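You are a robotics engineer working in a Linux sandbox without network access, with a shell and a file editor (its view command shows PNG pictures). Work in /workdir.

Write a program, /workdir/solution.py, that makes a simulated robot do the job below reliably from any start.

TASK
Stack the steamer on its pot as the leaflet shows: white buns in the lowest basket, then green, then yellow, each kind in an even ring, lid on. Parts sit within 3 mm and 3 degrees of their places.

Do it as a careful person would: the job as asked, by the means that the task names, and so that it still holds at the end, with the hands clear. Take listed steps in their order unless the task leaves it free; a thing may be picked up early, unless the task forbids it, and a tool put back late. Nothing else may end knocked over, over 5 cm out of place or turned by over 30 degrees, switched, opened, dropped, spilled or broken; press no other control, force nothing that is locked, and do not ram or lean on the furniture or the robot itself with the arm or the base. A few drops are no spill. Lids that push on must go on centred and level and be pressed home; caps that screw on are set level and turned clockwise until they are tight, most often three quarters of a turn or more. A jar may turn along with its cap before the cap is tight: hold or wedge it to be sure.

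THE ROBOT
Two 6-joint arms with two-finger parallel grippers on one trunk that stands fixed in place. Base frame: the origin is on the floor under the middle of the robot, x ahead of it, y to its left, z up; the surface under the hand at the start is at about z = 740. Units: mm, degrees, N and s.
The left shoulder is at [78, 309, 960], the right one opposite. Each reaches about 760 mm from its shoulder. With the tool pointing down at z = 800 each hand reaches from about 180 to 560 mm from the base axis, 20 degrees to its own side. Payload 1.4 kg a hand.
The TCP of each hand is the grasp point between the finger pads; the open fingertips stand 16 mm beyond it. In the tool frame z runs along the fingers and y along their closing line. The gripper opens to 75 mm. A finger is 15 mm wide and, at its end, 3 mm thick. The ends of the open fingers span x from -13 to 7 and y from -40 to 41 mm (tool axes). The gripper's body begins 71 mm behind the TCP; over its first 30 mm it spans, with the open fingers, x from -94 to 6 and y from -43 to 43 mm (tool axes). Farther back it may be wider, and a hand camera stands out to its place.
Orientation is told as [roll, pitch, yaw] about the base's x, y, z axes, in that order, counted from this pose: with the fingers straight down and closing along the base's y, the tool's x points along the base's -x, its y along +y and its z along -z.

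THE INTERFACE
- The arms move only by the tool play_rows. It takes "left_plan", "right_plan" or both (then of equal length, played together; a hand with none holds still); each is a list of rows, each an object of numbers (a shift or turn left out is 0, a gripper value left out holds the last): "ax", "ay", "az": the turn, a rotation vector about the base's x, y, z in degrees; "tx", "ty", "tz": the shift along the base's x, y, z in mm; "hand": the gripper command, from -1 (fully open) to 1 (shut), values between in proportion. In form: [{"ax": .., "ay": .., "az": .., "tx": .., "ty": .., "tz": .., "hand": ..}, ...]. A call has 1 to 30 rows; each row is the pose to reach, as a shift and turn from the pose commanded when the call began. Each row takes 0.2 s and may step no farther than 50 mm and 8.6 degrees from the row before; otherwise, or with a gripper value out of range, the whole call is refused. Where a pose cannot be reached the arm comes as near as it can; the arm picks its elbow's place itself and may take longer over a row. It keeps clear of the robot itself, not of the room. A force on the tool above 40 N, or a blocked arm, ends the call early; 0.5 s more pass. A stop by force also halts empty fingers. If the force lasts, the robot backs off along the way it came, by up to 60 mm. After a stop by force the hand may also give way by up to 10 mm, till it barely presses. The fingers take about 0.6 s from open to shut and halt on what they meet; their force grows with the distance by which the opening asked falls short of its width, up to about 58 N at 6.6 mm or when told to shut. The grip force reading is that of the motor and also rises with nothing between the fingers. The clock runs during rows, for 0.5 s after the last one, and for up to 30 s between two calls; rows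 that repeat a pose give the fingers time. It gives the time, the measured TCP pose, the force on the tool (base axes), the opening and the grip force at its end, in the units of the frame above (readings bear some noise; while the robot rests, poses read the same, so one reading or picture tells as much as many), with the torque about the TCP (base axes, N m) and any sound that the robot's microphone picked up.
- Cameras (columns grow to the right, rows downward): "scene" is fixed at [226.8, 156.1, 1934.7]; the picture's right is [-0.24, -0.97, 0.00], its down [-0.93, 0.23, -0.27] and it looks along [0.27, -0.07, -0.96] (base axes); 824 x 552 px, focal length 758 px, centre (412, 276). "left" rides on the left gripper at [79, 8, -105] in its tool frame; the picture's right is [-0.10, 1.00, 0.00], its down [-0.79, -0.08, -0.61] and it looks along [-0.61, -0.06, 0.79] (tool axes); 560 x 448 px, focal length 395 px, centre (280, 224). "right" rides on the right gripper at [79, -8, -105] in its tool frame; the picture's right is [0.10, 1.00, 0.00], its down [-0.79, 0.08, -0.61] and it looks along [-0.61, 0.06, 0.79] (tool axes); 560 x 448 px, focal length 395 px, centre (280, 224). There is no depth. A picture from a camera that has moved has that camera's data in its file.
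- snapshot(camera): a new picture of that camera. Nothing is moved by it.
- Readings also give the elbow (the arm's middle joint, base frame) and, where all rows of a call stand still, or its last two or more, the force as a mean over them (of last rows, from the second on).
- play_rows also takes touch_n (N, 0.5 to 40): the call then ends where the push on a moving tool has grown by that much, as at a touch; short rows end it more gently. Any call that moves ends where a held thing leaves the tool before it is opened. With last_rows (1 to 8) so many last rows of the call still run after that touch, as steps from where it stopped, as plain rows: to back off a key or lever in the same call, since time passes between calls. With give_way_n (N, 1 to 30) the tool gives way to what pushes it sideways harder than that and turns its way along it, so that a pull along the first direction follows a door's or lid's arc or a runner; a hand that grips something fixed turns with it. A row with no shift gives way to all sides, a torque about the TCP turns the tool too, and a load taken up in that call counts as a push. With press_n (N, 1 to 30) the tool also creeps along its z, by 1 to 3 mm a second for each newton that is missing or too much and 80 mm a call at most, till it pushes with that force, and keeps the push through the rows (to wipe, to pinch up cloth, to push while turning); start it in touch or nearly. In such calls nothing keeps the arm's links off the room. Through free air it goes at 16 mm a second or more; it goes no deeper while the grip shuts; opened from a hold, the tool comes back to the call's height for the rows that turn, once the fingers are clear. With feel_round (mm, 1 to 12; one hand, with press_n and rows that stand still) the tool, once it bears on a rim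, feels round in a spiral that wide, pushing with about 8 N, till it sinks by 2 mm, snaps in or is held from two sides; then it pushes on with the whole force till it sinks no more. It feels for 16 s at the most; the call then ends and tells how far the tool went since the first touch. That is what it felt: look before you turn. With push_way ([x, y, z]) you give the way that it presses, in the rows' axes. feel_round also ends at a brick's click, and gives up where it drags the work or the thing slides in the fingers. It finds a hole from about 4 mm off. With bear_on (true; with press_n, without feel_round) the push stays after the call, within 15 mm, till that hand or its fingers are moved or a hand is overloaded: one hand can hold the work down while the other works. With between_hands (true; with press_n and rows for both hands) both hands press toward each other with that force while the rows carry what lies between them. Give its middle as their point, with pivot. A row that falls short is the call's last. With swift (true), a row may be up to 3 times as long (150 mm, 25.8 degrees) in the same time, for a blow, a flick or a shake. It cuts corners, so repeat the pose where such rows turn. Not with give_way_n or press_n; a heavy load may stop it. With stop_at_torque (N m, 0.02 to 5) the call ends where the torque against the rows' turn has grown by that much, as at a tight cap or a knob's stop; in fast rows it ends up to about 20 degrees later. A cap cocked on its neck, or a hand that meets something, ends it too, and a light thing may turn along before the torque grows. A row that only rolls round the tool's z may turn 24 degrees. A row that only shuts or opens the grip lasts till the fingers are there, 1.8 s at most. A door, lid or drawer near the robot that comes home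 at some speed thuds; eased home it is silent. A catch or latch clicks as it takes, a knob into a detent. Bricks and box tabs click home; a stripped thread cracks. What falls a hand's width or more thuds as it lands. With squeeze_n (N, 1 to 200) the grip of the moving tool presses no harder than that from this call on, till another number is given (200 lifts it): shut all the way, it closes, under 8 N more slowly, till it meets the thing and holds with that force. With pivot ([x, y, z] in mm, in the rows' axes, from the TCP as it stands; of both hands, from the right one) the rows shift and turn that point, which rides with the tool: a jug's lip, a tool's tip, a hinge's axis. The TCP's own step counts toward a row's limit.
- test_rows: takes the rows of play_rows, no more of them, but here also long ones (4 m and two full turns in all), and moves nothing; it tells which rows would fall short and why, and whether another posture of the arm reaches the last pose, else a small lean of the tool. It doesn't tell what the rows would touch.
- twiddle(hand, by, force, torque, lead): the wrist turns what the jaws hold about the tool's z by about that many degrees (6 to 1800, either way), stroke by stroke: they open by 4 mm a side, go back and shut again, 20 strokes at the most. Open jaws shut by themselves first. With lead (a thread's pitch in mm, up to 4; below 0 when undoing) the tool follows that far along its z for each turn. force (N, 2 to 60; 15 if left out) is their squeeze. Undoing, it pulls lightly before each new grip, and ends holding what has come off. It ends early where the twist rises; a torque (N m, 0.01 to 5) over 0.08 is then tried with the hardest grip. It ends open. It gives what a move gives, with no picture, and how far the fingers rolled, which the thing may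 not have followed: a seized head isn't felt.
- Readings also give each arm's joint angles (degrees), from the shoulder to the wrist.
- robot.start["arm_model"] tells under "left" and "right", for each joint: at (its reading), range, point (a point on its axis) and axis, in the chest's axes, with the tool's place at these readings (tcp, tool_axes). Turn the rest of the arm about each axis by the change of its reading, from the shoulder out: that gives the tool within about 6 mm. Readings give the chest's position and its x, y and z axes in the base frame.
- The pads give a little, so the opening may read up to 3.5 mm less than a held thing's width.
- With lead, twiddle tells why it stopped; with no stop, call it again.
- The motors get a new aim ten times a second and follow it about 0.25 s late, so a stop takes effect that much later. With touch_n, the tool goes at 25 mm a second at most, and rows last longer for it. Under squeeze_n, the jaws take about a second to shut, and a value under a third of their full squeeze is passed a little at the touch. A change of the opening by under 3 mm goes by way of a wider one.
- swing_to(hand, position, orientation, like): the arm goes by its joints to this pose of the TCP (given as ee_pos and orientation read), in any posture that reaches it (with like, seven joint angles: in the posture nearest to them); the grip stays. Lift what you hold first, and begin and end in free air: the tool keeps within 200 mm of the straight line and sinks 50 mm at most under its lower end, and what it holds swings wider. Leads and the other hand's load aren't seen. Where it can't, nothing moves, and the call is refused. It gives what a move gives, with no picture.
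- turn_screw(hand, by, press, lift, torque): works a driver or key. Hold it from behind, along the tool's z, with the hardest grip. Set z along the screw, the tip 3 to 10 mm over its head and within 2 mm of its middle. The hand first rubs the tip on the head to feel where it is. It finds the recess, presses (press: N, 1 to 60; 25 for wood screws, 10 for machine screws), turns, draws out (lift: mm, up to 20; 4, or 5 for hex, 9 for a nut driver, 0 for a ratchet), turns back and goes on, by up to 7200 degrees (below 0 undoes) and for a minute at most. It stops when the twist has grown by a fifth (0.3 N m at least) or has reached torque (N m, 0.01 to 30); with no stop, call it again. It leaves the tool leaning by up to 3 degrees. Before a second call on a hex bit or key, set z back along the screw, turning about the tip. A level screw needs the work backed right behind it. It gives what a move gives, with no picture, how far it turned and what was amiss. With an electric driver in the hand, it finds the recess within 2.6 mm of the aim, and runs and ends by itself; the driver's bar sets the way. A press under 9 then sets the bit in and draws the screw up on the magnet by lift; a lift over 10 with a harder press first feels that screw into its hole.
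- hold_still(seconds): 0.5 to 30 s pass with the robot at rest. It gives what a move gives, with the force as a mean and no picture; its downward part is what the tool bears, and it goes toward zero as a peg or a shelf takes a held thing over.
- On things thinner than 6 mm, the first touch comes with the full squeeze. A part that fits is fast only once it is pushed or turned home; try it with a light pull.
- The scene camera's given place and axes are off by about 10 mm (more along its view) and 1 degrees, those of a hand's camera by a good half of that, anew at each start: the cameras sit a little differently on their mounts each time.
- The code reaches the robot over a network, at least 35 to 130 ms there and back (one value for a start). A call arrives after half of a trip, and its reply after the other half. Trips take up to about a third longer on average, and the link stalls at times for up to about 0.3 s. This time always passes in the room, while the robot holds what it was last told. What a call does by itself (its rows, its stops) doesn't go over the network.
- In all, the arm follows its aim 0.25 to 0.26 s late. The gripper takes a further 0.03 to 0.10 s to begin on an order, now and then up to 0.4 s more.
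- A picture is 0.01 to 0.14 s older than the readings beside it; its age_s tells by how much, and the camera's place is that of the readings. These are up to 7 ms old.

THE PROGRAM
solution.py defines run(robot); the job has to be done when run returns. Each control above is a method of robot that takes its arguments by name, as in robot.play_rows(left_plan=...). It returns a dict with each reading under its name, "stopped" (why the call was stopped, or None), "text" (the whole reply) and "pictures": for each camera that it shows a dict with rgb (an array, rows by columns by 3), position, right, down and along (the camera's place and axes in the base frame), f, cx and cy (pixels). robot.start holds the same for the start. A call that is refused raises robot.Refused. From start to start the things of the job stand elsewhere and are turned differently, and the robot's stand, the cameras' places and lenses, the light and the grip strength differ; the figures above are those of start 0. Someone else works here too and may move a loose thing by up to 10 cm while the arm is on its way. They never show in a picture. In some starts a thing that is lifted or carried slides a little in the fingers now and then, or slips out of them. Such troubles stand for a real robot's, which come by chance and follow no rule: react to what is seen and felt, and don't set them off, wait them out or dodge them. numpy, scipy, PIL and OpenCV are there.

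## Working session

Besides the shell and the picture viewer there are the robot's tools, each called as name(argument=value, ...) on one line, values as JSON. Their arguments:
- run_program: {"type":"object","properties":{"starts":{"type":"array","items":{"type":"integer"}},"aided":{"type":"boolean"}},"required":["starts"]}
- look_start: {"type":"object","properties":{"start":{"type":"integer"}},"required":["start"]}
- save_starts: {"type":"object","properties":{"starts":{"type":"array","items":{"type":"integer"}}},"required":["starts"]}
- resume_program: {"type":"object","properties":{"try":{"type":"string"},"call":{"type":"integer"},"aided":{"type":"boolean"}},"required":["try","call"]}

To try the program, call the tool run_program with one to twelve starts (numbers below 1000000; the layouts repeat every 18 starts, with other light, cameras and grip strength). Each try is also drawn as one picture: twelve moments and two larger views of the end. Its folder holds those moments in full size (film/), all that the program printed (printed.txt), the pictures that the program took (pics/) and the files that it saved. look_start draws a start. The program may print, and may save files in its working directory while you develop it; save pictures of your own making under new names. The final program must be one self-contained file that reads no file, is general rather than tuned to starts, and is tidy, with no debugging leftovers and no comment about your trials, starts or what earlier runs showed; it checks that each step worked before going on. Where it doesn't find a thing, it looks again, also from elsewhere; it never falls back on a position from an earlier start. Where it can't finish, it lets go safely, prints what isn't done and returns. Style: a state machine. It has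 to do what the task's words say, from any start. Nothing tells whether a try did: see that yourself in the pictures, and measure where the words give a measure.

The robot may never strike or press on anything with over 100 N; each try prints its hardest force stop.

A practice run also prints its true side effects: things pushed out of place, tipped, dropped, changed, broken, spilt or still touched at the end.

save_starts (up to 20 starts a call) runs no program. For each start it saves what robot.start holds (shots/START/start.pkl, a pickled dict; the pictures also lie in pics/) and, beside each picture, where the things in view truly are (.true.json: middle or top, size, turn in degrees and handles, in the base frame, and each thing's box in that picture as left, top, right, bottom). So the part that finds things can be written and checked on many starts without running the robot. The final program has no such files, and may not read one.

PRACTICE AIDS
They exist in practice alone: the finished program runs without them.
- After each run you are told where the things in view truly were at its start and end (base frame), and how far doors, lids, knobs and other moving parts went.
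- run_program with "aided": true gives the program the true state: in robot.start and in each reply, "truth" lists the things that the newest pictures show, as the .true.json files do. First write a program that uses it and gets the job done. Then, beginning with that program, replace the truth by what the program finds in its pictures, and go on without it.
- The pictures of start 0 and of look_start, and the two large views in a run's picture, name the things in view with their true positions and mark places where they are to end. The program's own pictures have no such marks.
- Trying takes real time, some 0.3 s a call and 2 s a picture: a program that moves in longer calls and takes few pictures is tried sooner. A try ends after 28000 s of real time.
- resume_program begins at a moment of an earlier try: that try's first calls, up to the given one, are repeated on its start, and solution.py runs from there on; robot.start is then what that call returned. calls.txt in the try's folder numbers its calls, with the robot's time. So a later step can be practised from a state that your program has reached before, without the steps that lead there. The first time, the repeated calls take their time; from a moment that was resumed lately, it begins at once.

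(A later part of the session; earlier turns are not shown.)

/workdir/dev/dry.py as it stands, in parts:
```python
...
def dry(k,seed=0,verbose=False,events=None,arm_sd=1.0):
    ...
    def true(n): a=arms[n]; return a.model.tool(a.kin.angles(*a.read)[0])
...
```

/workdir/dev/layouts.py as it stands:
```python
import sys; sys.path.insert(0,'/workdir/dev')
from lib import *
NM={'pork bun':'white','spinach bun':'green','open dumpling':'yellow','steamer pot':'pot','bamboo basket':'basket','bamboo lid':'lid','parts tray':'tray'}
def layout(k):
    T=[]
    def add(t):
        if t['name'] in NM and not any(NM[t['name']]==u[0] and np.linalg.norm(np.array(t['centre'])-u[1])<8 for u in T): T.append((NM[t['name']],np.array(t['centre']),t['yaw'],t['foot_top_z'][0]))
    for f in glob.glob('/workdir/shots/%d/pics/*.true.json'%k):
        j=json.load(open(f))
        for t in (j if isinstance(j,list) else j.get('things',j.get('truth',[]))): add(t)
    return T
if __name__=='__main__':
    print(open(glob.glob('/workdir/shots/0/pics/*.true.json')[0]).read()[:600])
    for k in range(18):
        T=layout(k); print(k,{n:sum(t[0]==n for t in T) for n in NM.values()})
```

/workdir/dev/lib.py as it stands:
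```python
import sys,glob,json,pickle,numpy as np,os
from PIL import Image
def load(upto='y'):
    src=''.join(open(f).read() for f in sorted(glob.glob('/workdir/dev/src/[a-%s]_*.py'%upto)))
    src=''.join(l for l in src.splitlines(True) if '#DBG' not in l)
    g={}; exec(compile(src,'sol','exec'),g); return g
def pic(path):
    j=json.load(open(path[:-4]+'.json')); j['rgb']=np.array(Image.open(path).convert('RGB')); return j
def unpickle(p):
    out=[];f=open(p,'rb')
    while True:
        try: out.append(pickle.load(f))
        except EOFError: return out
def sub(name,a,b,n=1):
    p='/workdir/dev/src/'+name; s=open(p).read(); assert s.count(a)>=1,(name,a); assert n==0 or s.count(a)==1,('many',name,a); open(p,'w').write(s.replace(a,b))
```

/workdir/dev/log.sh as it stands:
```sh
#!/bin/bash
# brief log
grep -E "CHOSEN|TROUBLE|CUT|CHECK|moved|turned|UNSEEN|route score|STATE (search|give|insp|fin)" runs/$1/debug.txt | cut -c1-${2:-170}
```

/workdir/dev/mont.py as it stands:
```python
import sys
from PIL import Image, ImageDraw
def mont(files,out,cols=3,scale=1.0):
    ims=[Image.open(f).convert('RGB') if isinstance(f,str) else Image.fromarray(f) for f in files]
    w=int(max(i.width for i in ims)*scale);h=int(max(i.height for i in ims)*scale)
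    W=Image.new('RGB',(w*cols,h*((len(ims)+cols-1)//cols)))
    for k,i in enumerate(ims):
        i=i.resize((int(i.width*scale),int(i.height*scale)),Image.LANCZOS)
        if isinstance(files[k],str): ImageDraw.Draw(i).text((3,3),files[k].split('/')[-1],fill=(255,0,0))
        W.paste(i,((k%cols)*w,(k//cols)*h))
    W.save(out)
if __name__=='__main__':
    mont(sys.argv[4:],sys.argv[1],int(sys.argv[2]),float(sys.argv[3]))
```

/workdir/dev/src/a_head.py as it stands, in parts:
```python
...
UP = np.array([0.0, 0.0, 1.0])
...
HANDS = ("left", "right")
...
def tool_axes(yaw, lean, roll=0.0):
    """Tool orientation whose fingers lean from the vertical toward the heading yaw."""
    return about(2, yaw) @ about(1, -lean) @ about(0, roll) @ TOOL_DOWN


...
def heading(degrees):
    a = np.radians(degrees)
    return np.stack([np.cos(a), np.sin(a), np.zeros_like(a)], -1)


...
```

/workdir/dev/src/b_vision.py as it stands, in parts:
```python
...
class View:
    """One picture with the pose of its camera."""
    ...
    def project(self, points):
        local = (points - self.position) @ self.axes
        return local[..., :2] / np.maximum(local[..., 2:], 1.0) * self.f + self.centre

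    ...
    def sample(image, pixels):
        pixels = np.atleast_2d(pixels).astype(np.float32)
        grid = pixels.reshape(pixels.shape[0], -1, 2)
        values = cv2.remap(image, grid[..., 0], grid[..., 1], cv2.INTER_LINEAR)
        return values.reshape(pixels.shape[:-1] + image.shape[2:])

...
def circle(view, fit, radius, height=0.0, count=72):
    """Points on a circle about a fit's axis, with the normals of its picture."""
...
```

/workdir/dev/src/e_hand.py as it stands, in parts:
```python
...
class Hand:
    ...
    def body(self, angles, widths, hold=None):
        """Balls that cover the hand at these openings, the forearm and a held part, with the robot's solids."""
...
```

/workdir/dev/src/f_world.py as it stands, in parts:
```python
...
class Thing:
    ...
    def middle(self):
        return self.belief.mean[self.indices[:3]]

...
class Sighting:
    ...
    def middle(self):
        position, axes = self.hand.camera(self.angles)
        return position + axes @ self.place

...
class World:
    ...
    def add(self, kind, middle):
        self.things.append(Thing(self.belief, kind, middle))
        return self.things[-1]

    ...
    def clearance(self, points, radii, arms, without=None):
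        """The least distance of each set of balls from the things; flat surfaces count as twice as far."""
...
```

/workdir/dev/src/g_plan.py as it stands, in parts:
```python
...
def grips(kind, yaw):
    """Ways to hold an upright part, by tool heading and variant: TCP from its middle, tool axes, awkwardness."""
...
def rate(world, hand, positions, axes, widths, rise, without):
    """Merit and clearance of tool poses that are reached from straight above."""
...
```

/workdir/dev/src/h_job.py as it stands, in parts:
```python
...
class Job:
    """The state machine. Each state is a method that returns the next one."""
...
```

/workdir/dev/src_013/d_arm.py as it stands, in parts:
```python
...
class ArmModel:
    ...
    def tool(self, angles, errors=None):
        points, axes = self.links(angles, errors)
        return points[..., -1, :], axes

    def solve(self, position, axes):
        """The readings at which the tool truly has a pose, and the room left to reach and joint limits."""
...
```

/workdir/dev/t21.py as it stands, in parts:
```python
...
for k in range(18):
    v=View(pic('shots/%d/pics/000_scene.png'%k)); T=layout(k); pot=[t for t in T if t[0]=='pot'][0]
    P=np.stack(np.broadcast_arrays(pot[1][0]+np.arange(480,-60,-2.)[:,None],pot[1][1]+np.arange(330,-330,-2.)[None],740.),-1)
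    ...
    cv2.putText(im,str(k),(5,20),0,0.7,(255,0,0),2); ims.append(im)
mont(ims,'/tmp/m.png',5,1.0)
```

```bash
cd /workdir && for r in runs/01[123]*; do echo $r $(grep -m1 "look left" $r/debug.txt | sed 's/.*jump//') '|' $(grep -m1 "look right" $r/debug.txt | sed 's/.*jump//'); grep "errors" $r/debug.txt | head -2 | cut -c1-200; done
```

```text
runs/011_start11 [ 2.4 3.2 -0.7] [-0.2 -2.3 0.1] bbbg | [-8.5 6.3 -1.3] [ 2.5 -1.1 -2.3] gywgwwgyy
[23 44 17]   errors left [-1.2, -0.4, 0.6, -1.8, 0.6, -2.0, 0.0, 0.0, -0.0, -0.0, 0.0, -0.0, 0.0, 0.1, 0.4, 0.7, 0.1, -0.7, 7.6, 6.5, 3.6, 0.4, 0.0, -0.3] [  77.6    7.5 -109.9] 0.9375
[23 44 17]   errors right [-1.6, -1.3, -0.6, -0.6, -1.6, -0.1, 0.0, 0.0, 0.0, 0.0, -0.0, -0.0, 0.1, 0.1, 0.4, 0.7, -0.6, -0.4, -7.8, 3.5, -4.1, -0.6, 0.3, 0.2] [  82.7  -11.2 -104.8] 0.96875
runs/011_start4 [ 1.9 2.6 -1.6] [ 0. -1.3 0. ] bbb | [ 1.5 3.8 -0.5] [-0.4 -3.6 -0.6] pgygyywwwg
[23 45 16]   errors left [-2.4, -0.1, -0.4, -0.5, -0.3, -0.3, -0.0, -0.0, -0.0, -0.1, 0.0, -0.0, 0.1, 0.1, 0.5, 0.7, 0.1, -0.9, 13.6, 7.1, 0.2, 0.5, 0.3, -0.1] [ 74.8   6.4 -98.5] 1.0
[23 45 16]   errors right [-1.3, -0.4, 1.1, -2.6, 1.9, 0.8, 0.0, 0.0, 0.0, 0.1, 0.0, -0.0, 0.1, 0.2, 0.4, 0.7, -0.4, -1.2, -10.8, 8.9, 4.8, -0.4, 0.1, 0.2] [  75.1  -12.4 -100.7] 0.984375
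runs/011_start6 [ 0.4 -1.4 2.9] [-0.6 -1.6 0.1] bbww | [-2.2 -4.3 2. ] [0.3 0.7 1.9] gggywwygw
[23 45 18]   errors left [-0.2, 0.8, -0.4, -0.9, 0.5, 0.2, -0.0, 0.0, -0.0, 0.0, -0.0, 0.0, 0.1, 0.2, 0.3, 0.7, 0.1, -1.3, -1.4, -1.7, 2.1, 0.2, -0.0, -0.1] [  80.9    9.  -106.5] 0.96875
[23 45 18]   errors right [-0.6, -1.6, -0.3, 2.1, 0.3, -3.0, -0.0, -0.0, 0.0, 0.0, -0.0, -0.0, 0.1, 0.2, 0.5, 0.7, -0.2, -0.7, 8.1, 2.9, -7.1, -0.7, -0.2, 0.0] [  83.6   -8.6 -103.7] 0.96875
runs/012_start7 [-1. -0.5 4.9] [ 0.4 0.8 -0. ] bw | [-3.2 -3.2 -1. ] [ 0.6 -0. -0.2] pyyygwggy
[23 43 13]   errors left [-0.1, -0.5, 1.3, 0.8, 0.1, -1.7, 0.0, 0.0, -0.0, -0.1, -0.0, -0.0, 0.2, 0.1, -0.0, 0.7, 0.2, -1.0, 11.3, 1.0, 7.9, 0.4, 0.1, -0.2] [  75.     9.7 -105.5] 0.9375
[23 43 13]   errors right [-0.7, -1.2, -0.1, 1.3, -1.0, -0.8, -0.0, -0.0, -0.0, -0.0, -0.0, -0.0, 0.1, 0.2, 0.3, 0.7, -0.1, -0.9, 3.4, 0.0, -5.8, -0.1, -0.1, -0.0] [ 81.1  -6.6 -94.7] 1.0
runs/012_start8 [-1.3 -0.4 0. ] [ 0.7 0.8 -0.1] pbbb | [ 0.6 -4.8 -0.4] [-1.2 -0.5 -1.5] wygyywwwgggwy
[23 42 13]   errors left [-0.4, -0.4, -0.4, 1.6, -1.3, 0.9, 0.0, 0.0, 0.0, 0.0, -0.0, -0.0, 0.1, 0.2, 0.4, 0.7, 0.0, -0.7, 5.5, -0.0, -2.3, -0.0, 0.1, 0.0] [  88.7    7.6 -113. ] 1.0
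[23 42 13]   errors right [0.5, -1.4, -0.1, 1.6, 1.2, 2.0, 0.0, 0.0, 0.0, 0.0, 0.0, -0.0, 0.0, 0.2, 0.5, 0.7, -0.3, -0.4, 6.1, 0.3, -3.4, -0.3, 0.2, 0.2] [  75.9   -6.  -108.3] 0.984375
runs/013_start19 [ 1. -1.2 0.3] [-1.1 0.3 0.1] pbbbl | [-2.5 -6.9 1.9] [-2.3 1.5 -1.2] wgwggygyy
[23 46 17]   errors left [-1.0, -0.3, 0.1, 1.5, 0.5, -0.6, -0.0, 0.0, -0.0, -0.1, 0.0, -0.0, 0.1, 0.2, 0.5, 0.7, 0.2, -1.0, 10.8, 7.6, -0.8, 0.3, 0.0, -0.1] [ 72.4   5.3 -99.4] 0.921875
[23 46 17]   errors right [-0.7, -1.4, 0.7, 2.8, 0.8, 0.8, -0.0, 0.0, 0.0, 0.0, 0.0, -0.0, 0.1, 0.2, 0.5, 0.7, -0.5, -0.3, 6.0, 8.3, 1.1, -0.0, 0.1, 0.1] [  80.2   -6.3 -103.4] 0.984375
runs/013_start20 [-0.6 2.7 0.5] [ 1.6 -1.6 -0.1] bbbgy | [-0.8 3.7 1.2] [-0.1 -1.4 1.5] ygwywwwggyw
[23 44 17]   errors left [-0.4, -0.5, -0.2, -1.3, -1.2, -2.2, 0.0, 0.0, 0.0, -0.0, -0.0, -0.0, 0.1, 0.2, 0.4, 0.7, 0.1, -0.4, -1.8, 0.0, 1.9, 0.3, 0.2, -0.2] [  81.4    4.  -107.1] 0.96875
[23 44 17]   errors right [0.1, -0.5, 0.7, -1.2, 0.3, -1.7, 0.0, 0.0, 0.0, 0.1, 0.0, 0.0, 0.1, 0.2, 0.4, 0.7, -0.4, -0.6, 0.3, 1.1, 4.9, -0.5, -0.1, 0.1] [  76.3   -2.9 -100. ] 0.9375
runs/013_start26 [-1.2 0.1 -1. ] [ 0.9 0.6 -0.1] bbb | [ 2. -5.9 -1. ] [-1.4 -0.6 -1.4] wywwwggggywyy
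[23 44 16]   errors left [-1.7, 0.4, -0.7, 1.0, -1.4, 0.1, -0.0, -0.0, -0.0, -0.1, -0.0, 0.0, 0.1, 0.2, 0.4, 0.7, 0.1, -0.7, 5.5, 6.2, 0.2, 0.0, 0.0, -0.0] [ 75.7   8.6 -96. ] 0.9375
[23 44 16]   errors right [-0.7, -1.9, -0.7, 2.4, 1.3, 1.7, -0.0, 0.0, 0.0, 0.0, -0.0, -0.0, 0.0, 0.1, 0.6, 0.7, -0.4, -0.1, 0.4, 4.4, -7.8, -0.3, 0.3, 0.2] [  79.7   -6.9 -103.7] 0.9941554069519043
```

```bash
cd /workdir && python3 - <<'E'
import sys; sys.path.insert(0,'dev')
from layouts import *
for k in range(18):
    L=layout(k); pot=[t for t in L if t[0]=='pot'][0][1]
    B=[(t[0][0],int(t[1][0]),int(t[1][1])) for t in L if t[0] in('white','green','yellow')]
    print(k,pot[:2],'near',[b for b in B if b[1]<250],'far',[b for b in B if b[1]>620 or b[1]>pot[0]+90 and b[2]>pot[1]-250], 'right',[b for b in B if b[2]<-380])
E
grep -E "CHOSEN" /tmp/d4.txt | cut -c1-120 | head -9
```

```text
0 [513. 140.] near [] far [('w', 643, -216), ('y', 652, -32)] right []
1 [384. 192.] near [] far [('y', 549, -30)] right []
2 [474. 233.] near [] far [('w', 711, 18), ('w', 597, 40)] right []
3 [463.  90.] near [] far [] right []
4 [430.  28.] near [] far [('w', 552, -141), ('g', 681, -190)] right [('g', 422, -514)]
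5 [483.  32.] near [] far [('w', 594, -165)] right [('w', 332, -407), ('g', 498, -390), ('y', 412, -410)]
6 [513. 240.] near [] far [('y', 652, -30)] right []
7 [553. 183.] near [] far [('w', 640, 36), ('g', 701, -150), ('g', 638, -149), ('y', 653, -24)] right []
8 [398. 232.] near [('w', 182, -69), ('g', 205, 96), ('g', 208, 166), ('y', 246, -147), ('y', 230, 223)] far [('g', 552, 46)] right []
9 [463. 140.] near [] far [('g', 650, -171)] right []
10 [513. 190.] near [] far [('w', 656, 66), ('g', 660, -59)] right []
11 [463. 190.] near [] far [('w', 596, -8)] right []
12 [513.  90.] near [] far [] right []
13 [463. 240.] near [] far [] right []
14 [487.  82.] near [] far [('g', 592, -80)] right []
15 [513. 190.] near [] far [('g', 663, -132)] right []
16 [513.  90.] near [] far [('w', 649, -90), ('g', 751, -192), ('y', 651, -327)] right [('g', 540, -452)]
17 [463. 240.] near [] far [('y', 611, 64)] right []
[28 55] CHOSEN left basket [282.2 254.7 797.9] tool (-72 20 0) goal [429.2  27.  862. ] 0.5328137025744601
[53 87] CHOSEN left white [ 353.9 -179.7  756.8] tool (48 -0 -7) goal [398.   49.3 832. ] None
[72 117] CHOSEN left white [ 552.8 -141.1  753. ] tool (-24 48 0) goal [440.5  63.3 832. ] None
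[91 147] CHOSEN left white [ 376.9 -268.8  756.9] tool (-66 45 0) goal [398.5   4.1 832. ] None
[110 176] CHOSEN left white [ 292.9 -147.4  757. ] tool (-60 40 0) goal [467.3  27.3 832. ] None
[130 209] CHOSEN right white [ 483.7 -351.6  757.1] tool (0 40 0) goal [ 244. -112.  757.] None
[148 241] CHOSEN left white [ 244. -112.  757.] tool (-138 30 0) goal [441.4  -9.3 832. ] None
[169 281] CHOSEN left basket [293.2 419.4 797.9] tool (-12 20 0) goal [429.4  26.8 909. ] 0.7464156059164435
```

View /workdir/shots/4/pics/000_scene.png

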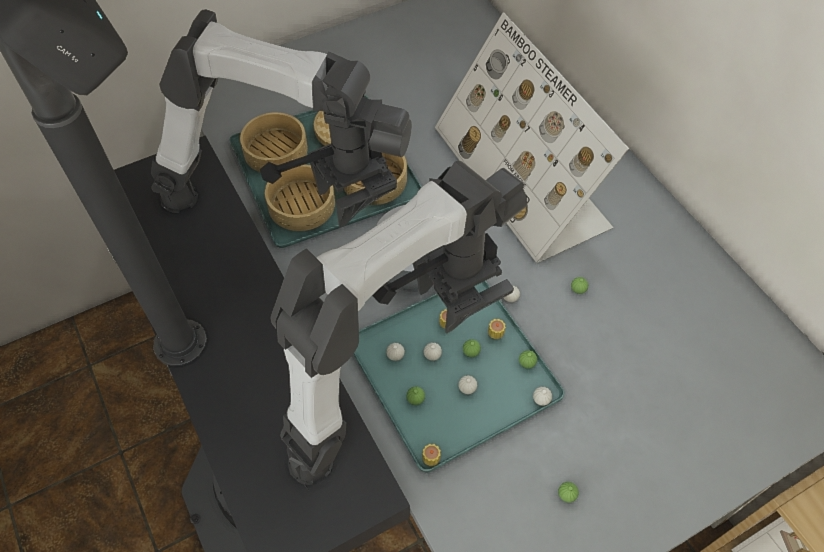

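```bash
cd /workdir && python3 - <<'E'
import sys; sys.path.insert(0,'dev')
from layouts import *
import collections
C=collections.Counter()
for f in glob.glob('shots/*/pics/*.true.json'):
    for t in json.load(open(f))['things']: C[t['name']]+=1
print(C)
G=load(); globals().update({k:v for k,v in G.items() if k[0]!='_'})
from mont import mont
ims=[]
for k in range(18):
    v=View(pic('shots/%d/pics/000_scene.png'%k)); L=layout(k); pot=[t for t in L if t[0]=='pot'][0][1]
    xs=np.arange(900,300,-2.);ys=np.arange(500,-400,-2.)
    P=np.stack(np.broadcast_arrays(xs[:,None],ys[None],740.),-1)
    im=np.ascontiguousarray(v.sample(v.rgb,v.project(P)).astype(np.uint8))
    for y in range(-400,501,100): cv2.line(im,((500-y)//2,0),((500-y)//2,8),(255,0,0),1); cv2.putText(im,str(y//100),((500-y)//2-4,20),0,0.35,(255,0,0))
    for x in range(300,901,100): cv2.line(im,(0,(900-x)//2),(8,(900-x)//2),(255,0,0),1); cv2.putText(im,str(x//100),(10,(900-x)//2+4),0,0.35,(255,0,0))
    cv2.circle(im,(int((500-pot[1])/2),int((900-pot[0])/2)),40,(0,0,255),1); cv2.putText(im,str(k),(400,290),0,0.7,(255,0,0),2)
    ims.append(im)
mont(ims,'/tmp/m.png',4,1.0)
E
```

```text
Counter({'spinach bun': 267, 'pork bun': 264, 'bamboo basket': 162, 'open dumpling': 111, 'steamer pot': 54, 'bamboo lid': 3, 'parts tray': 3})
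```

View /tmp/m.png

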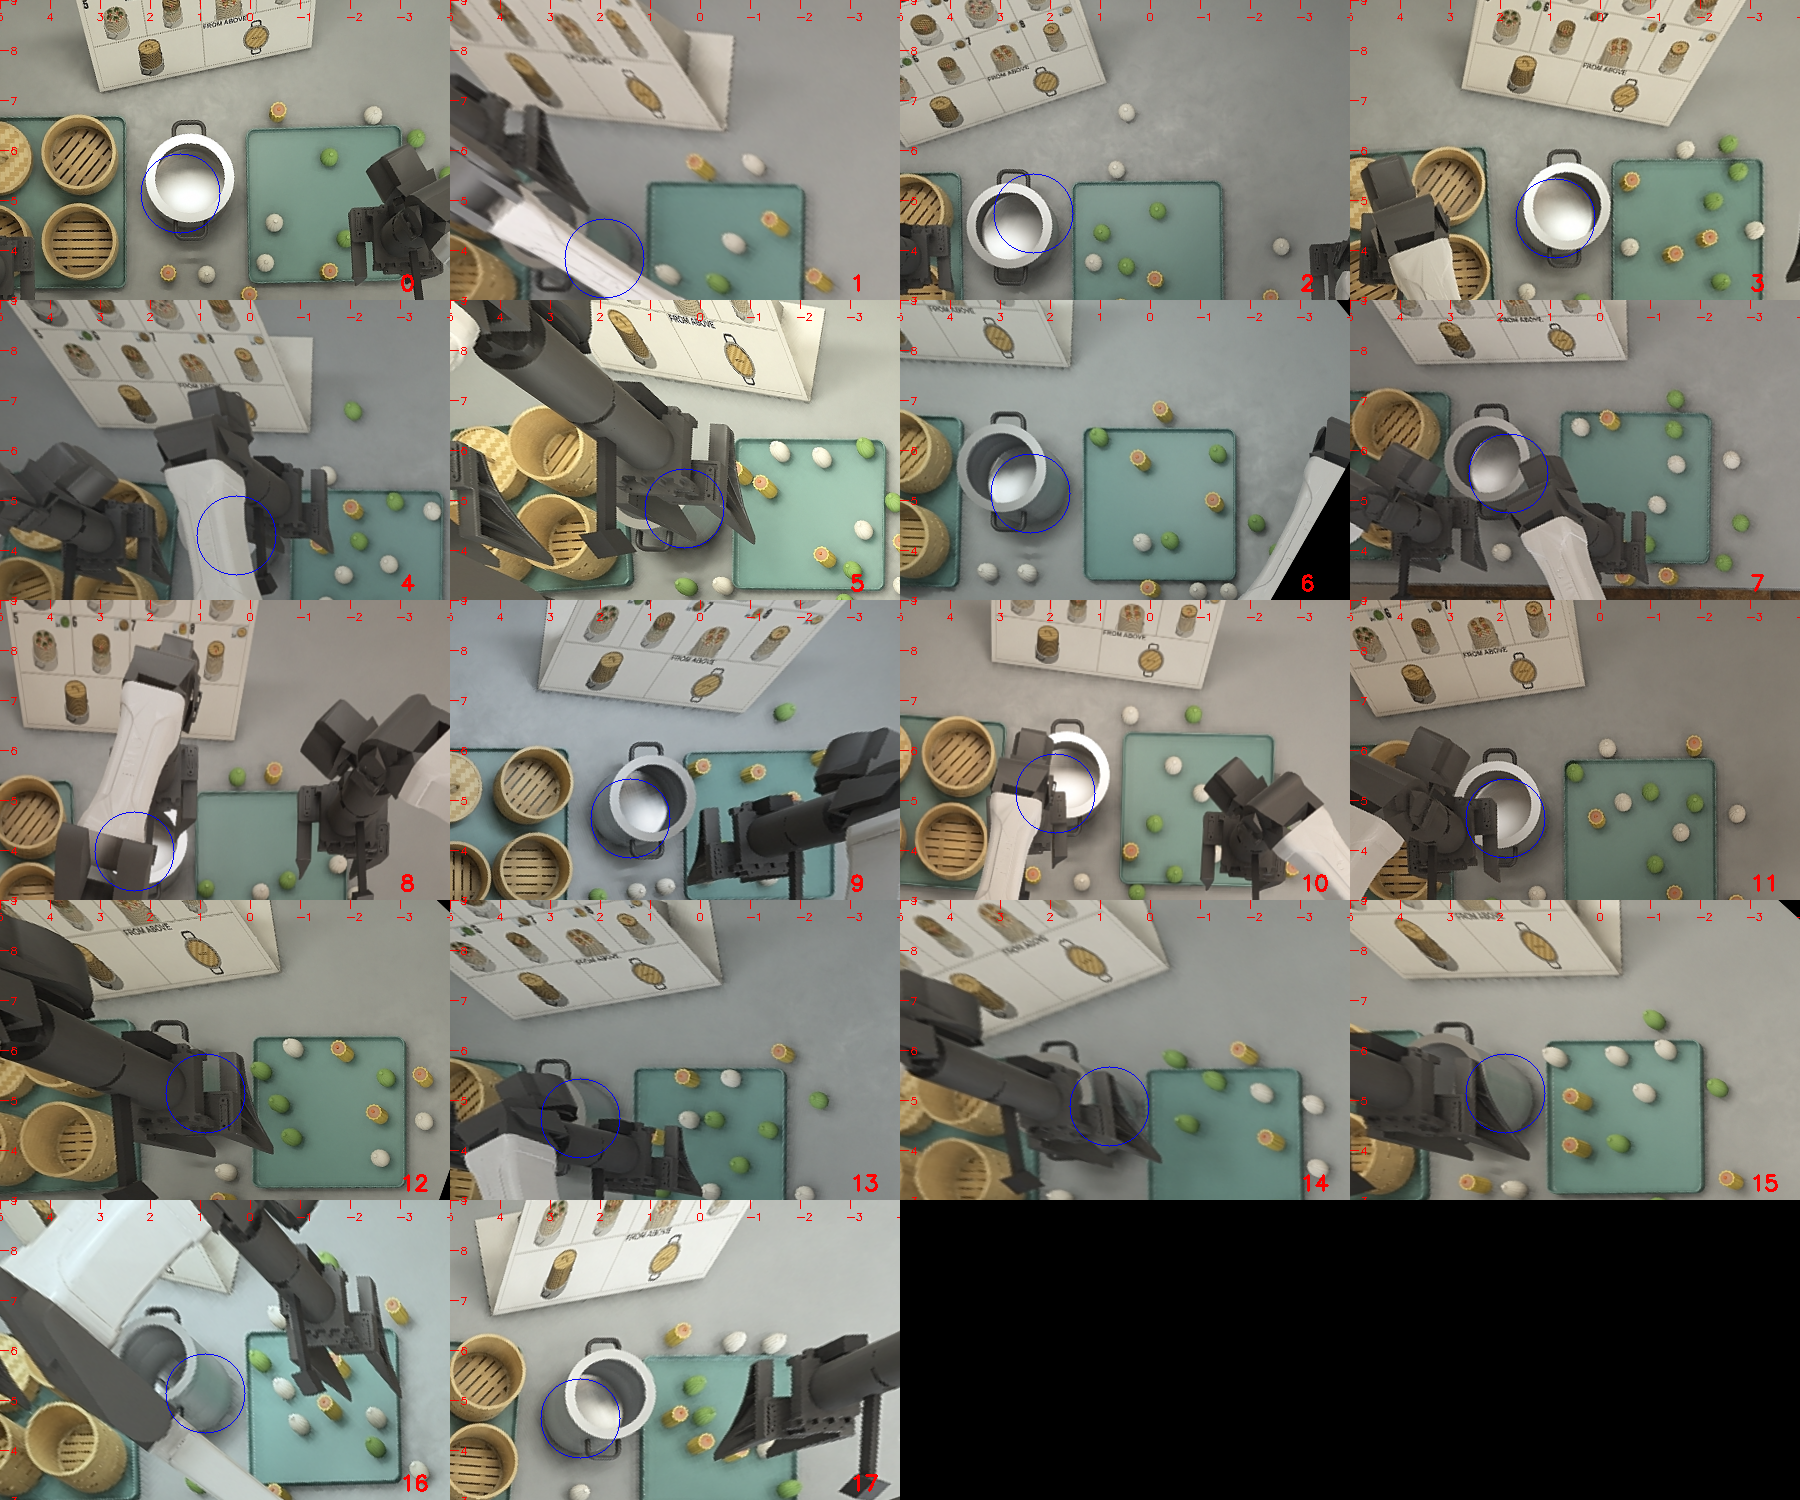

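```bash
cd /workdir && cat > /tmp/r.py <<'E'
import sys; sys.path.insert(0,'/workdir/dev')
import dry
from dry import *
om=dry.make
def mk(v):
    G=om(v); r0=G['route']
    def route(world,hand,goal):
        path=r0(world,hand,goal)
        if path is None: 
            for a in (hand.angles,goal):
                p,R=hand.model.tool(a); print('   fail',hand.name,p.round(),G['tool_text'](R),a.round(),world.clearance(*hand.body(a[None],hand.width,hand.hold)).round(1))
            return path
        P,r,arms=hand.body(path,hand.width,hand.hold); c=world.clearance(P,r,arms)
        gone=np.r_[0,np.cumsum(np.linalg.norm(np.diff(hand.model.tool(path)[0],axis=0),axis=1))]
        wanted=np.minimum(22,np.minimum(c[0]+0.25*gone,c[-1]+0.25*(gone[-1]-gone))-2)
        i=np.argmin(c-wanted)
        if (c-wanted)[i]<-4:
            each=world.clearance(P[i][:,None],r[:,None],arms); j=np.argmin(each); p,R=hand.model.tool(path[i])
            print(hand.name,'score %.1f clear %.1f'%((c-wanted)[i],c[i]),'ends',c[[0,-1]].round(),'gone %.0f/%.0f'%(gone[i],gone[-1]),'tcp',p.round(),G['tool_text'](R),'pt',j,len(r),P[i,j].round(),r[j])
        return path
    G['route']=route; return G
dry.make=mk
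for k in sys.argv[1:]: dry.dry(int(k))
E
(python3 /tmp/r.py 3 12 > /tmp/d1.txt 2>&1 & python3 /tmp/r.py 15 14 > /tmp/d2.txt 2>&1; wait); uniq /tmp/d1.txt | grep -v "^     " | awk '!/fail/ || n++<8' | cut -c1-200; uniq /tmp/d2.txt | grep -v "^     " | awk '!/fail/ || n++<4' | cut -c1-200
```

```text
Traceback (most recent call last):
  File "/tmp/r.py", line 4, in <module>
    om=dry.make
AttributeError: 'function' object has no attribute 'make'
Traceback (most recent call last):
  File "/tmp/r.py", line 4, in <module>
    om=dry.make
AttributeError: 'function' object has no attribute 'make'
```

```bash
cd /workdir && sed -i 's/^from dry import \*/import numpy as np/' /tmp/r.py
(python3 /tmp/r.py 3 12 > /tmp/d1.txt 2>&1 & python3 /tmp/r.py 15 14 > /tmp/d2.txt 2>&1; wait); uniq /tmp/d1.txt | grep -v "^     " | awk '!/fail/ || n++<8' | cut -c1-200; uniq /tmp/d2.txt | grep -v "^     " | awk '!/fail/ || n++<4' | cut -c1-200
```

```text
right score -5.8 clear 16.2 ends [14. 91.] gone 49/1343 tcp [213. -95. 855.] (36 -10 -0) pt 0 139 [193. -82. 841.] 0.0
left score -10.2 clear 11.8 ends [112.  14.] gone 1703/1753 tcp [219. -91. 851.] (-144 50 -0) pt 92 139 [189. -80. 847.] 0.0
left score -5.0 clear 17.0 ends [19. 19.] gone 24/893 tcp [218. -91. 826.] (-144 50 -0) pt 92 175 [194. -87. 822.] 0.0
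   fail right [ 182. -112.  806.] (-0 -10 -0) [ 44.  18. 114.  56.  -4.  42.] [0.5]
   fail right [ 237. -424.  993.] (-37 -3 3) [-36.   1.  86.  96.  -0.   0.] [91.2]
right score -12.5 clear -3.8 ends [-2. 91.] gone 51/707 tcp [ 182. -112.  872.] (-0 -10 -0) pt 56 139 [ 173. -134.  858.] 0.0
   fail left [ 246.  422. 1009.] (36 -4 -0) [36.  1. 86. 96.  0. -0.] [112.3]
   fail left [ 183. -112.  805.] (0 -16 0) [-65.  53.  60.  73.  13. -64.] [2.8]
   fail left [ 246.  422. 1024.] (36 -4 -0) [ 36.   1.  82. 100.  -0.   0.] [124.8]
   fail left [ 183. -112.  805.] (0 -16 0) [-65.  53.  60.  73.  13. -64.] [2.8]
   fail right [ 237. -424.  993.] (-37 -3 3) [-36.   1.  86.  96.  -0.   0.] [91.2]
   fail right [ 185. -109.  804.] (30 -30 -0) [47. 40. 90. 80. -5. 14.] [-7.4]
layout 3 ['Not done: the yellow buns, the lid. Last trouble: no clear way for the arm.'] calls 593 t 978 cpu 176 takes 43 setbacks 26 worst -0.5 457 pwwwwwbgggggbyyyb
left score -8.5 clear 13.5 ends [86. 10.] gone 815/1031 tcp [ 257.  -74. 1014.] (-60 40 0) pt 138 139 [ 128.  164. 1221.] 45.0
left score -6.7 clear 10.9 ends [ 9. 17.] gone 41/448 tcp [256. -74. 840.] (-60 40 0) pt 184 199 [190.  47. 866.] 3.0
right score -4.0 clear 13.5 ends [104.  12.] gone 776/808 tcp [558. -54. 836.] (72 30 0) pt 46 139 [536.   2. 916.] 0.0
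right score -4.1 clear 17.9 ends [16. 40.] gone 32/745 tcp [558. -54. 836.] (72 30 0) pt 46 199 [545.  -0. 916.] 0.0
left score -8.8 clear 13.2 ends [86. 10.] gone 816/1031 tcp [ 257.  -74. 1015.] (-60 40 0) pt 138 139 [ 128.  164. 1221.] 45.0
left score -7.7 clear 14.3 ends [10. 18.] gone 164/494 tcp [257. -74. 963.] (-60 40 0) pt 198 199 [ 129.  162. 1200.] 45.0
left score -5.3 clear 16.7 ends [86. 17.] gone 837/1026 tcp [257. -74. 992.] (-66 40 -0) pt 138 139 [ 132.  165. 1212.] 45.0
left score -5.1 clear 16.9 ends [17. 19.] gone 211/577 tcp [ 257.  -74. 1014.] (-66 40 -0) pt 174 175 [ 132.  165. 1221.] 45.0
left score -5.3 clear 16.7 ends [86. 17.] gone 837/1026 tcp [257. -74. 992.] (-66 40 -0) pt 138 139 [ 132.  165. 1212.] 45.0
left score -5.8 clear 16.2 ends [16. 19.] gone 211/579 tcp [ 257.  -73. 1014.] (-66 40 -0) pt 174 175 [ 131.  165. 1221.] 45.0
layout 12 ['The steamer is stacked and filled.'] calls 542 t 923 cpu 58 takes 25 setbacks 0 worst 1.5 287 pwwwwwbgggggbyyyybl
right score -7.1 clear 14.9 ends [32. 17.] gone 805/854 tcp [217. -86. 849.] (120 48 7) pt 36 199 [192. -83. 846.] 0.0
right score -10.4 clear 11.6 ends [14. 96.] gone 49/1343 tcp [217. -86. 850.] (120 48 7) pt 36 139 [189. -85. 847.] 0.0
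left score -9.0 clear 13.0 ends [111.  15.] gone 1542/1591 tcp [219. -76. 848.] (-150 48 -0) pt 92 139 [190. -61. 843.] 0.0
left score -4.4 clear 17.6 ends [19. 17.] gone 49/792 tcp [219. -77. 847.] (-150 48 -0) pt 92 199 [195. -69. 843.] 0.0
left score -6.0 clear 12.4 ends [112.  12.] gone 760/794 tcp [257. -74. 833.] (-66 40 -0) pt 124 139 [192.  69. 862.] 3.0
left score -6.1 clear 12.3 ends [12. 17.] gone 34/676 tcp [257. -75. 833.] (-66 40 -0) pt 184 199 [192.  68. 863.] 3.0
   fail left [ 490.  188. 1057.] (-120 -8 12) [-24.  26.  45.  93. -11.  95.] [75.8]
   fail left [633.  58. 826.] (30 34 -12) [-25.  73.  13.  59. -23. -49.] [22.5]
   fail left [ 490.  188. 1072.] (-120 -8 12) [-24.  27.  39.  97. -11.  95.] [172.3]
   fail left [633.  58. 826.] (30 34 -12) [-25.  73.  13.  59. -23. -49.] [22.5]
layout 15 ['Not done: the yellow buns, the lid. Last trouble: no clear way for the arm.'] calls 549 t 913 cpu 96 takes 20 setbacks 26 worst -0.5 224 pwwwwwbgggggbyyyb
left score -9.0 clear 11.0 ends [65. 11.] gone 556/602 tcp [316. 143. 844.] (42 45 0) pt 128 139 [191.  60. 862.] 3.0
left score -9.0 clear 11.1 ends [11. 17.] gone 46/457 tcp [316. 143. 844.] (42 45 0) pt 188 199 [191.  60. 862.] 3.0
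left score -5.1 clear 0.4 ends [106.   0.] gone 819/848 tcp [318.  12. 828.] (30 40 0) pt 128 139 [180. -42. 859.] 3.0
left score -5.1 clear 1.0 ends [-0. 17.] gone 34/458 tcp [318.  12. 833.] (30 40 0) pt 188 199 [180. -42. 864.] 3.0
left score -5.1 clear 0.4 ends [106.   0.] gone 818/847 tcp [318.  12. 828.] (30 40 0) pt 128 139 [180. -42. 859.] 3.0
left score -5.1 clear 1.8 ends [ 0. 18.] gone 34/487 tcp [318.  13. 833.] (30 40 0) pt 188 199 [181. -42. 864.] 3.0
left score -5.7 clear 16.3 ends [27. 19.] gone 49/1044 tcp [ 211. -103.  854.] (6 -10 0) pt 130 175 [ 193. -103.  836.] 0.0
layout 14 ['The steamer is stacked and filled.'] calls 451 t 729 cpu 83 takes 20 setbacks 0 worst -4.7 310 pwwwwwbgggggbyyyybl
```

```bash
cd /workdir && cat > /tmp/t.py <<'E'
import sys; sys.path.insert(0,'/workdir/dev')
from lib import *
G=load(); globals().update({k:v for k,v in G.items() if k[0]!='_'})
class R: 
    Refused=Exception
r=R(); C=unpickle('runs/013_start20/calls.pkl'); r.start=C[0][2]
for n in HANDS: r.start['pictures'][n]['rgb']=pic('runs/013_start20/pics/000_%s.png'%n)['rgb']
j=Job(r); W=pickle.load(open('runs/013_start20/world.pkl','rb')); w=j.world
for k,ix in W['things']:
    t=w.add(k,np.zeros(3))
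w.belief.mean=W['mean']; 
for t,(k,ix) in zip(w.things,W['things']): t.indices=ix
w.trays=W['trays']; w.table=W['table']
for n in HANDS: j.hands[n].mount=W['mounts'][n]
h=j.hands['left']; print(h.kinematics.links,h.kinematics.tcp,h.kinematics.limits.round())
for L in (0,20,30,40,45,50,53,56,58,62):
    for z in (757,797):
        rr=np.arange(400,850.); P=h.kinematics.base*[1,1,0]+rr[:,None]*heading(-24.)+z*UP
        e=h.model.solve(P,np.broadcast_to(tool_axes(-24.,float(L)),(len(rr),3,3)))[1]
        print(L,z,rr[e>1].max(),end=' | ')
    print()
t=[t for t in w.things if t.middle[0]>700][0]
for h in j.hands.values():
    o,a,_=grips('white',0)
    m,c=rate(w,h,t.middle+o,a,(50,33),40,t); print(h.name,(c>-99).sum(),np.sort(c.ravel())[::-1][:10].round(1))
E
python3 /tmp/t.py; dev/log.sh 013_start20 | head -20
```

```text
[264.03700498 252.19869151  74.02285389] [4.39930303e+01 1.31675576e-02 1.66252206e+02] [[-171.  146.]
 [ -86.  116.]
 [   6.  140.]
 [ -72.  100.]
 [ -86.   86.]
 [-116.  116.]]
0 757 488.0 | 0 797 484.0 | 
20 757 573.0 | 20 797 569.0 | 
30 757 615.0 | 30 797 612.0 | 
40 757 654.0 | 40 797 652.0 | 
45 757 672.0 | 45 797 671.0 | 
50 757 689.0 | 50 797 689.0 | 
53 757 698.0 | 53 797 699.0 | 
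56 757 707.0 | 56 797 708.0 | 
58 757 712.0 | 58 797 714.0 | 
62 757 722.0 | 62 797 725.0 | 
left 36 [  0.7  -1.   -1.8  -7.4  -8.   -8.8  -9.6  -9.6  -9.6 -10.8]
right 1 [-12.6 -99.  -99.  -99.  -99.  -99.  -99.  -99.  -99.  -99. ]
[30 55 22] CHOSEN left basket [346.5 430.6 797.7] tool (6 20 0) goal [475.8 231.5 861.9] -2.494904528279413
[61 100 32] CHECK basket True [-0.1  0.3 -0.4] from pot [-0.1  0.3] -0.2 [0. 0. 1.]
[61 100 35] CHOSEN left white [411.6  84.3 757.7] tool (-48 5 0) goal [446.  255.  831.6] None
[82 132 37] CHECK white [[0.4, 1.0, 0.3]]
[82 132 38] CHOSEN left white [597.1  36.1 753.3] tool (-12 40 -7) goal [443.7 209.8 831.4] None
[107 167 42] CHECK white [[-0.2, 0.1, 0.2], [-1.9, -2.5, -0.0]]
[107 167 43] CHOSEN left white [442.3 208.  831.5] tool (42 5 7) goal [444.2 210.5 831.5] None
[131 199 46] CHECK white [[-0.1, 0.4, 0.7], [-0.5, 0.4, 0.2]]
[131 199 47] CHOSEN left white [ 437.5 -288.2  753.1] tool (-72 53 7) goal [489.8 266.9 831.5] None
[160 240 50] CHECK white [[-0.1, 0.4, 0.7], [-0.5, 2.4, 0.2], [-0.5, 0.2, 0.4]]
[160 240 51] CHOSEN left white [489.4 268.9 831.6] tool (54 40 7) goal [489.9 266.5 831.4] None
[188 274 53] CHECK white [[-2.1, -0.5, 0.2], [-0.0, 0.1, 0.8], [-0.4, 0.7, 0.8]]
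[188 274 54] CHOSEN left white [254.2 -26.9 753.1] tool (0 40 0) goal [486.5 194.  831.3] None
[189 277 55]   route score -18.22931069915421
[189 277 55] TROUBLE no clear way for the arm 
[190 279 56] CHOSEN left white [254.2 -26.9 753.1] tool (-168 -10 0) goal [486.5 194.  831.3] None
[191 281 57]   route score -6.936171265118787
[193 290 57] CUT left None t: 289.9
[193 290 57] TROUBLE the arm was stopped on its way 
[194 291 58] CHOSEN left white [254.2 -26.9 753.1] tool (6 5 -7) goal [486.5 194.  831.3] None
```

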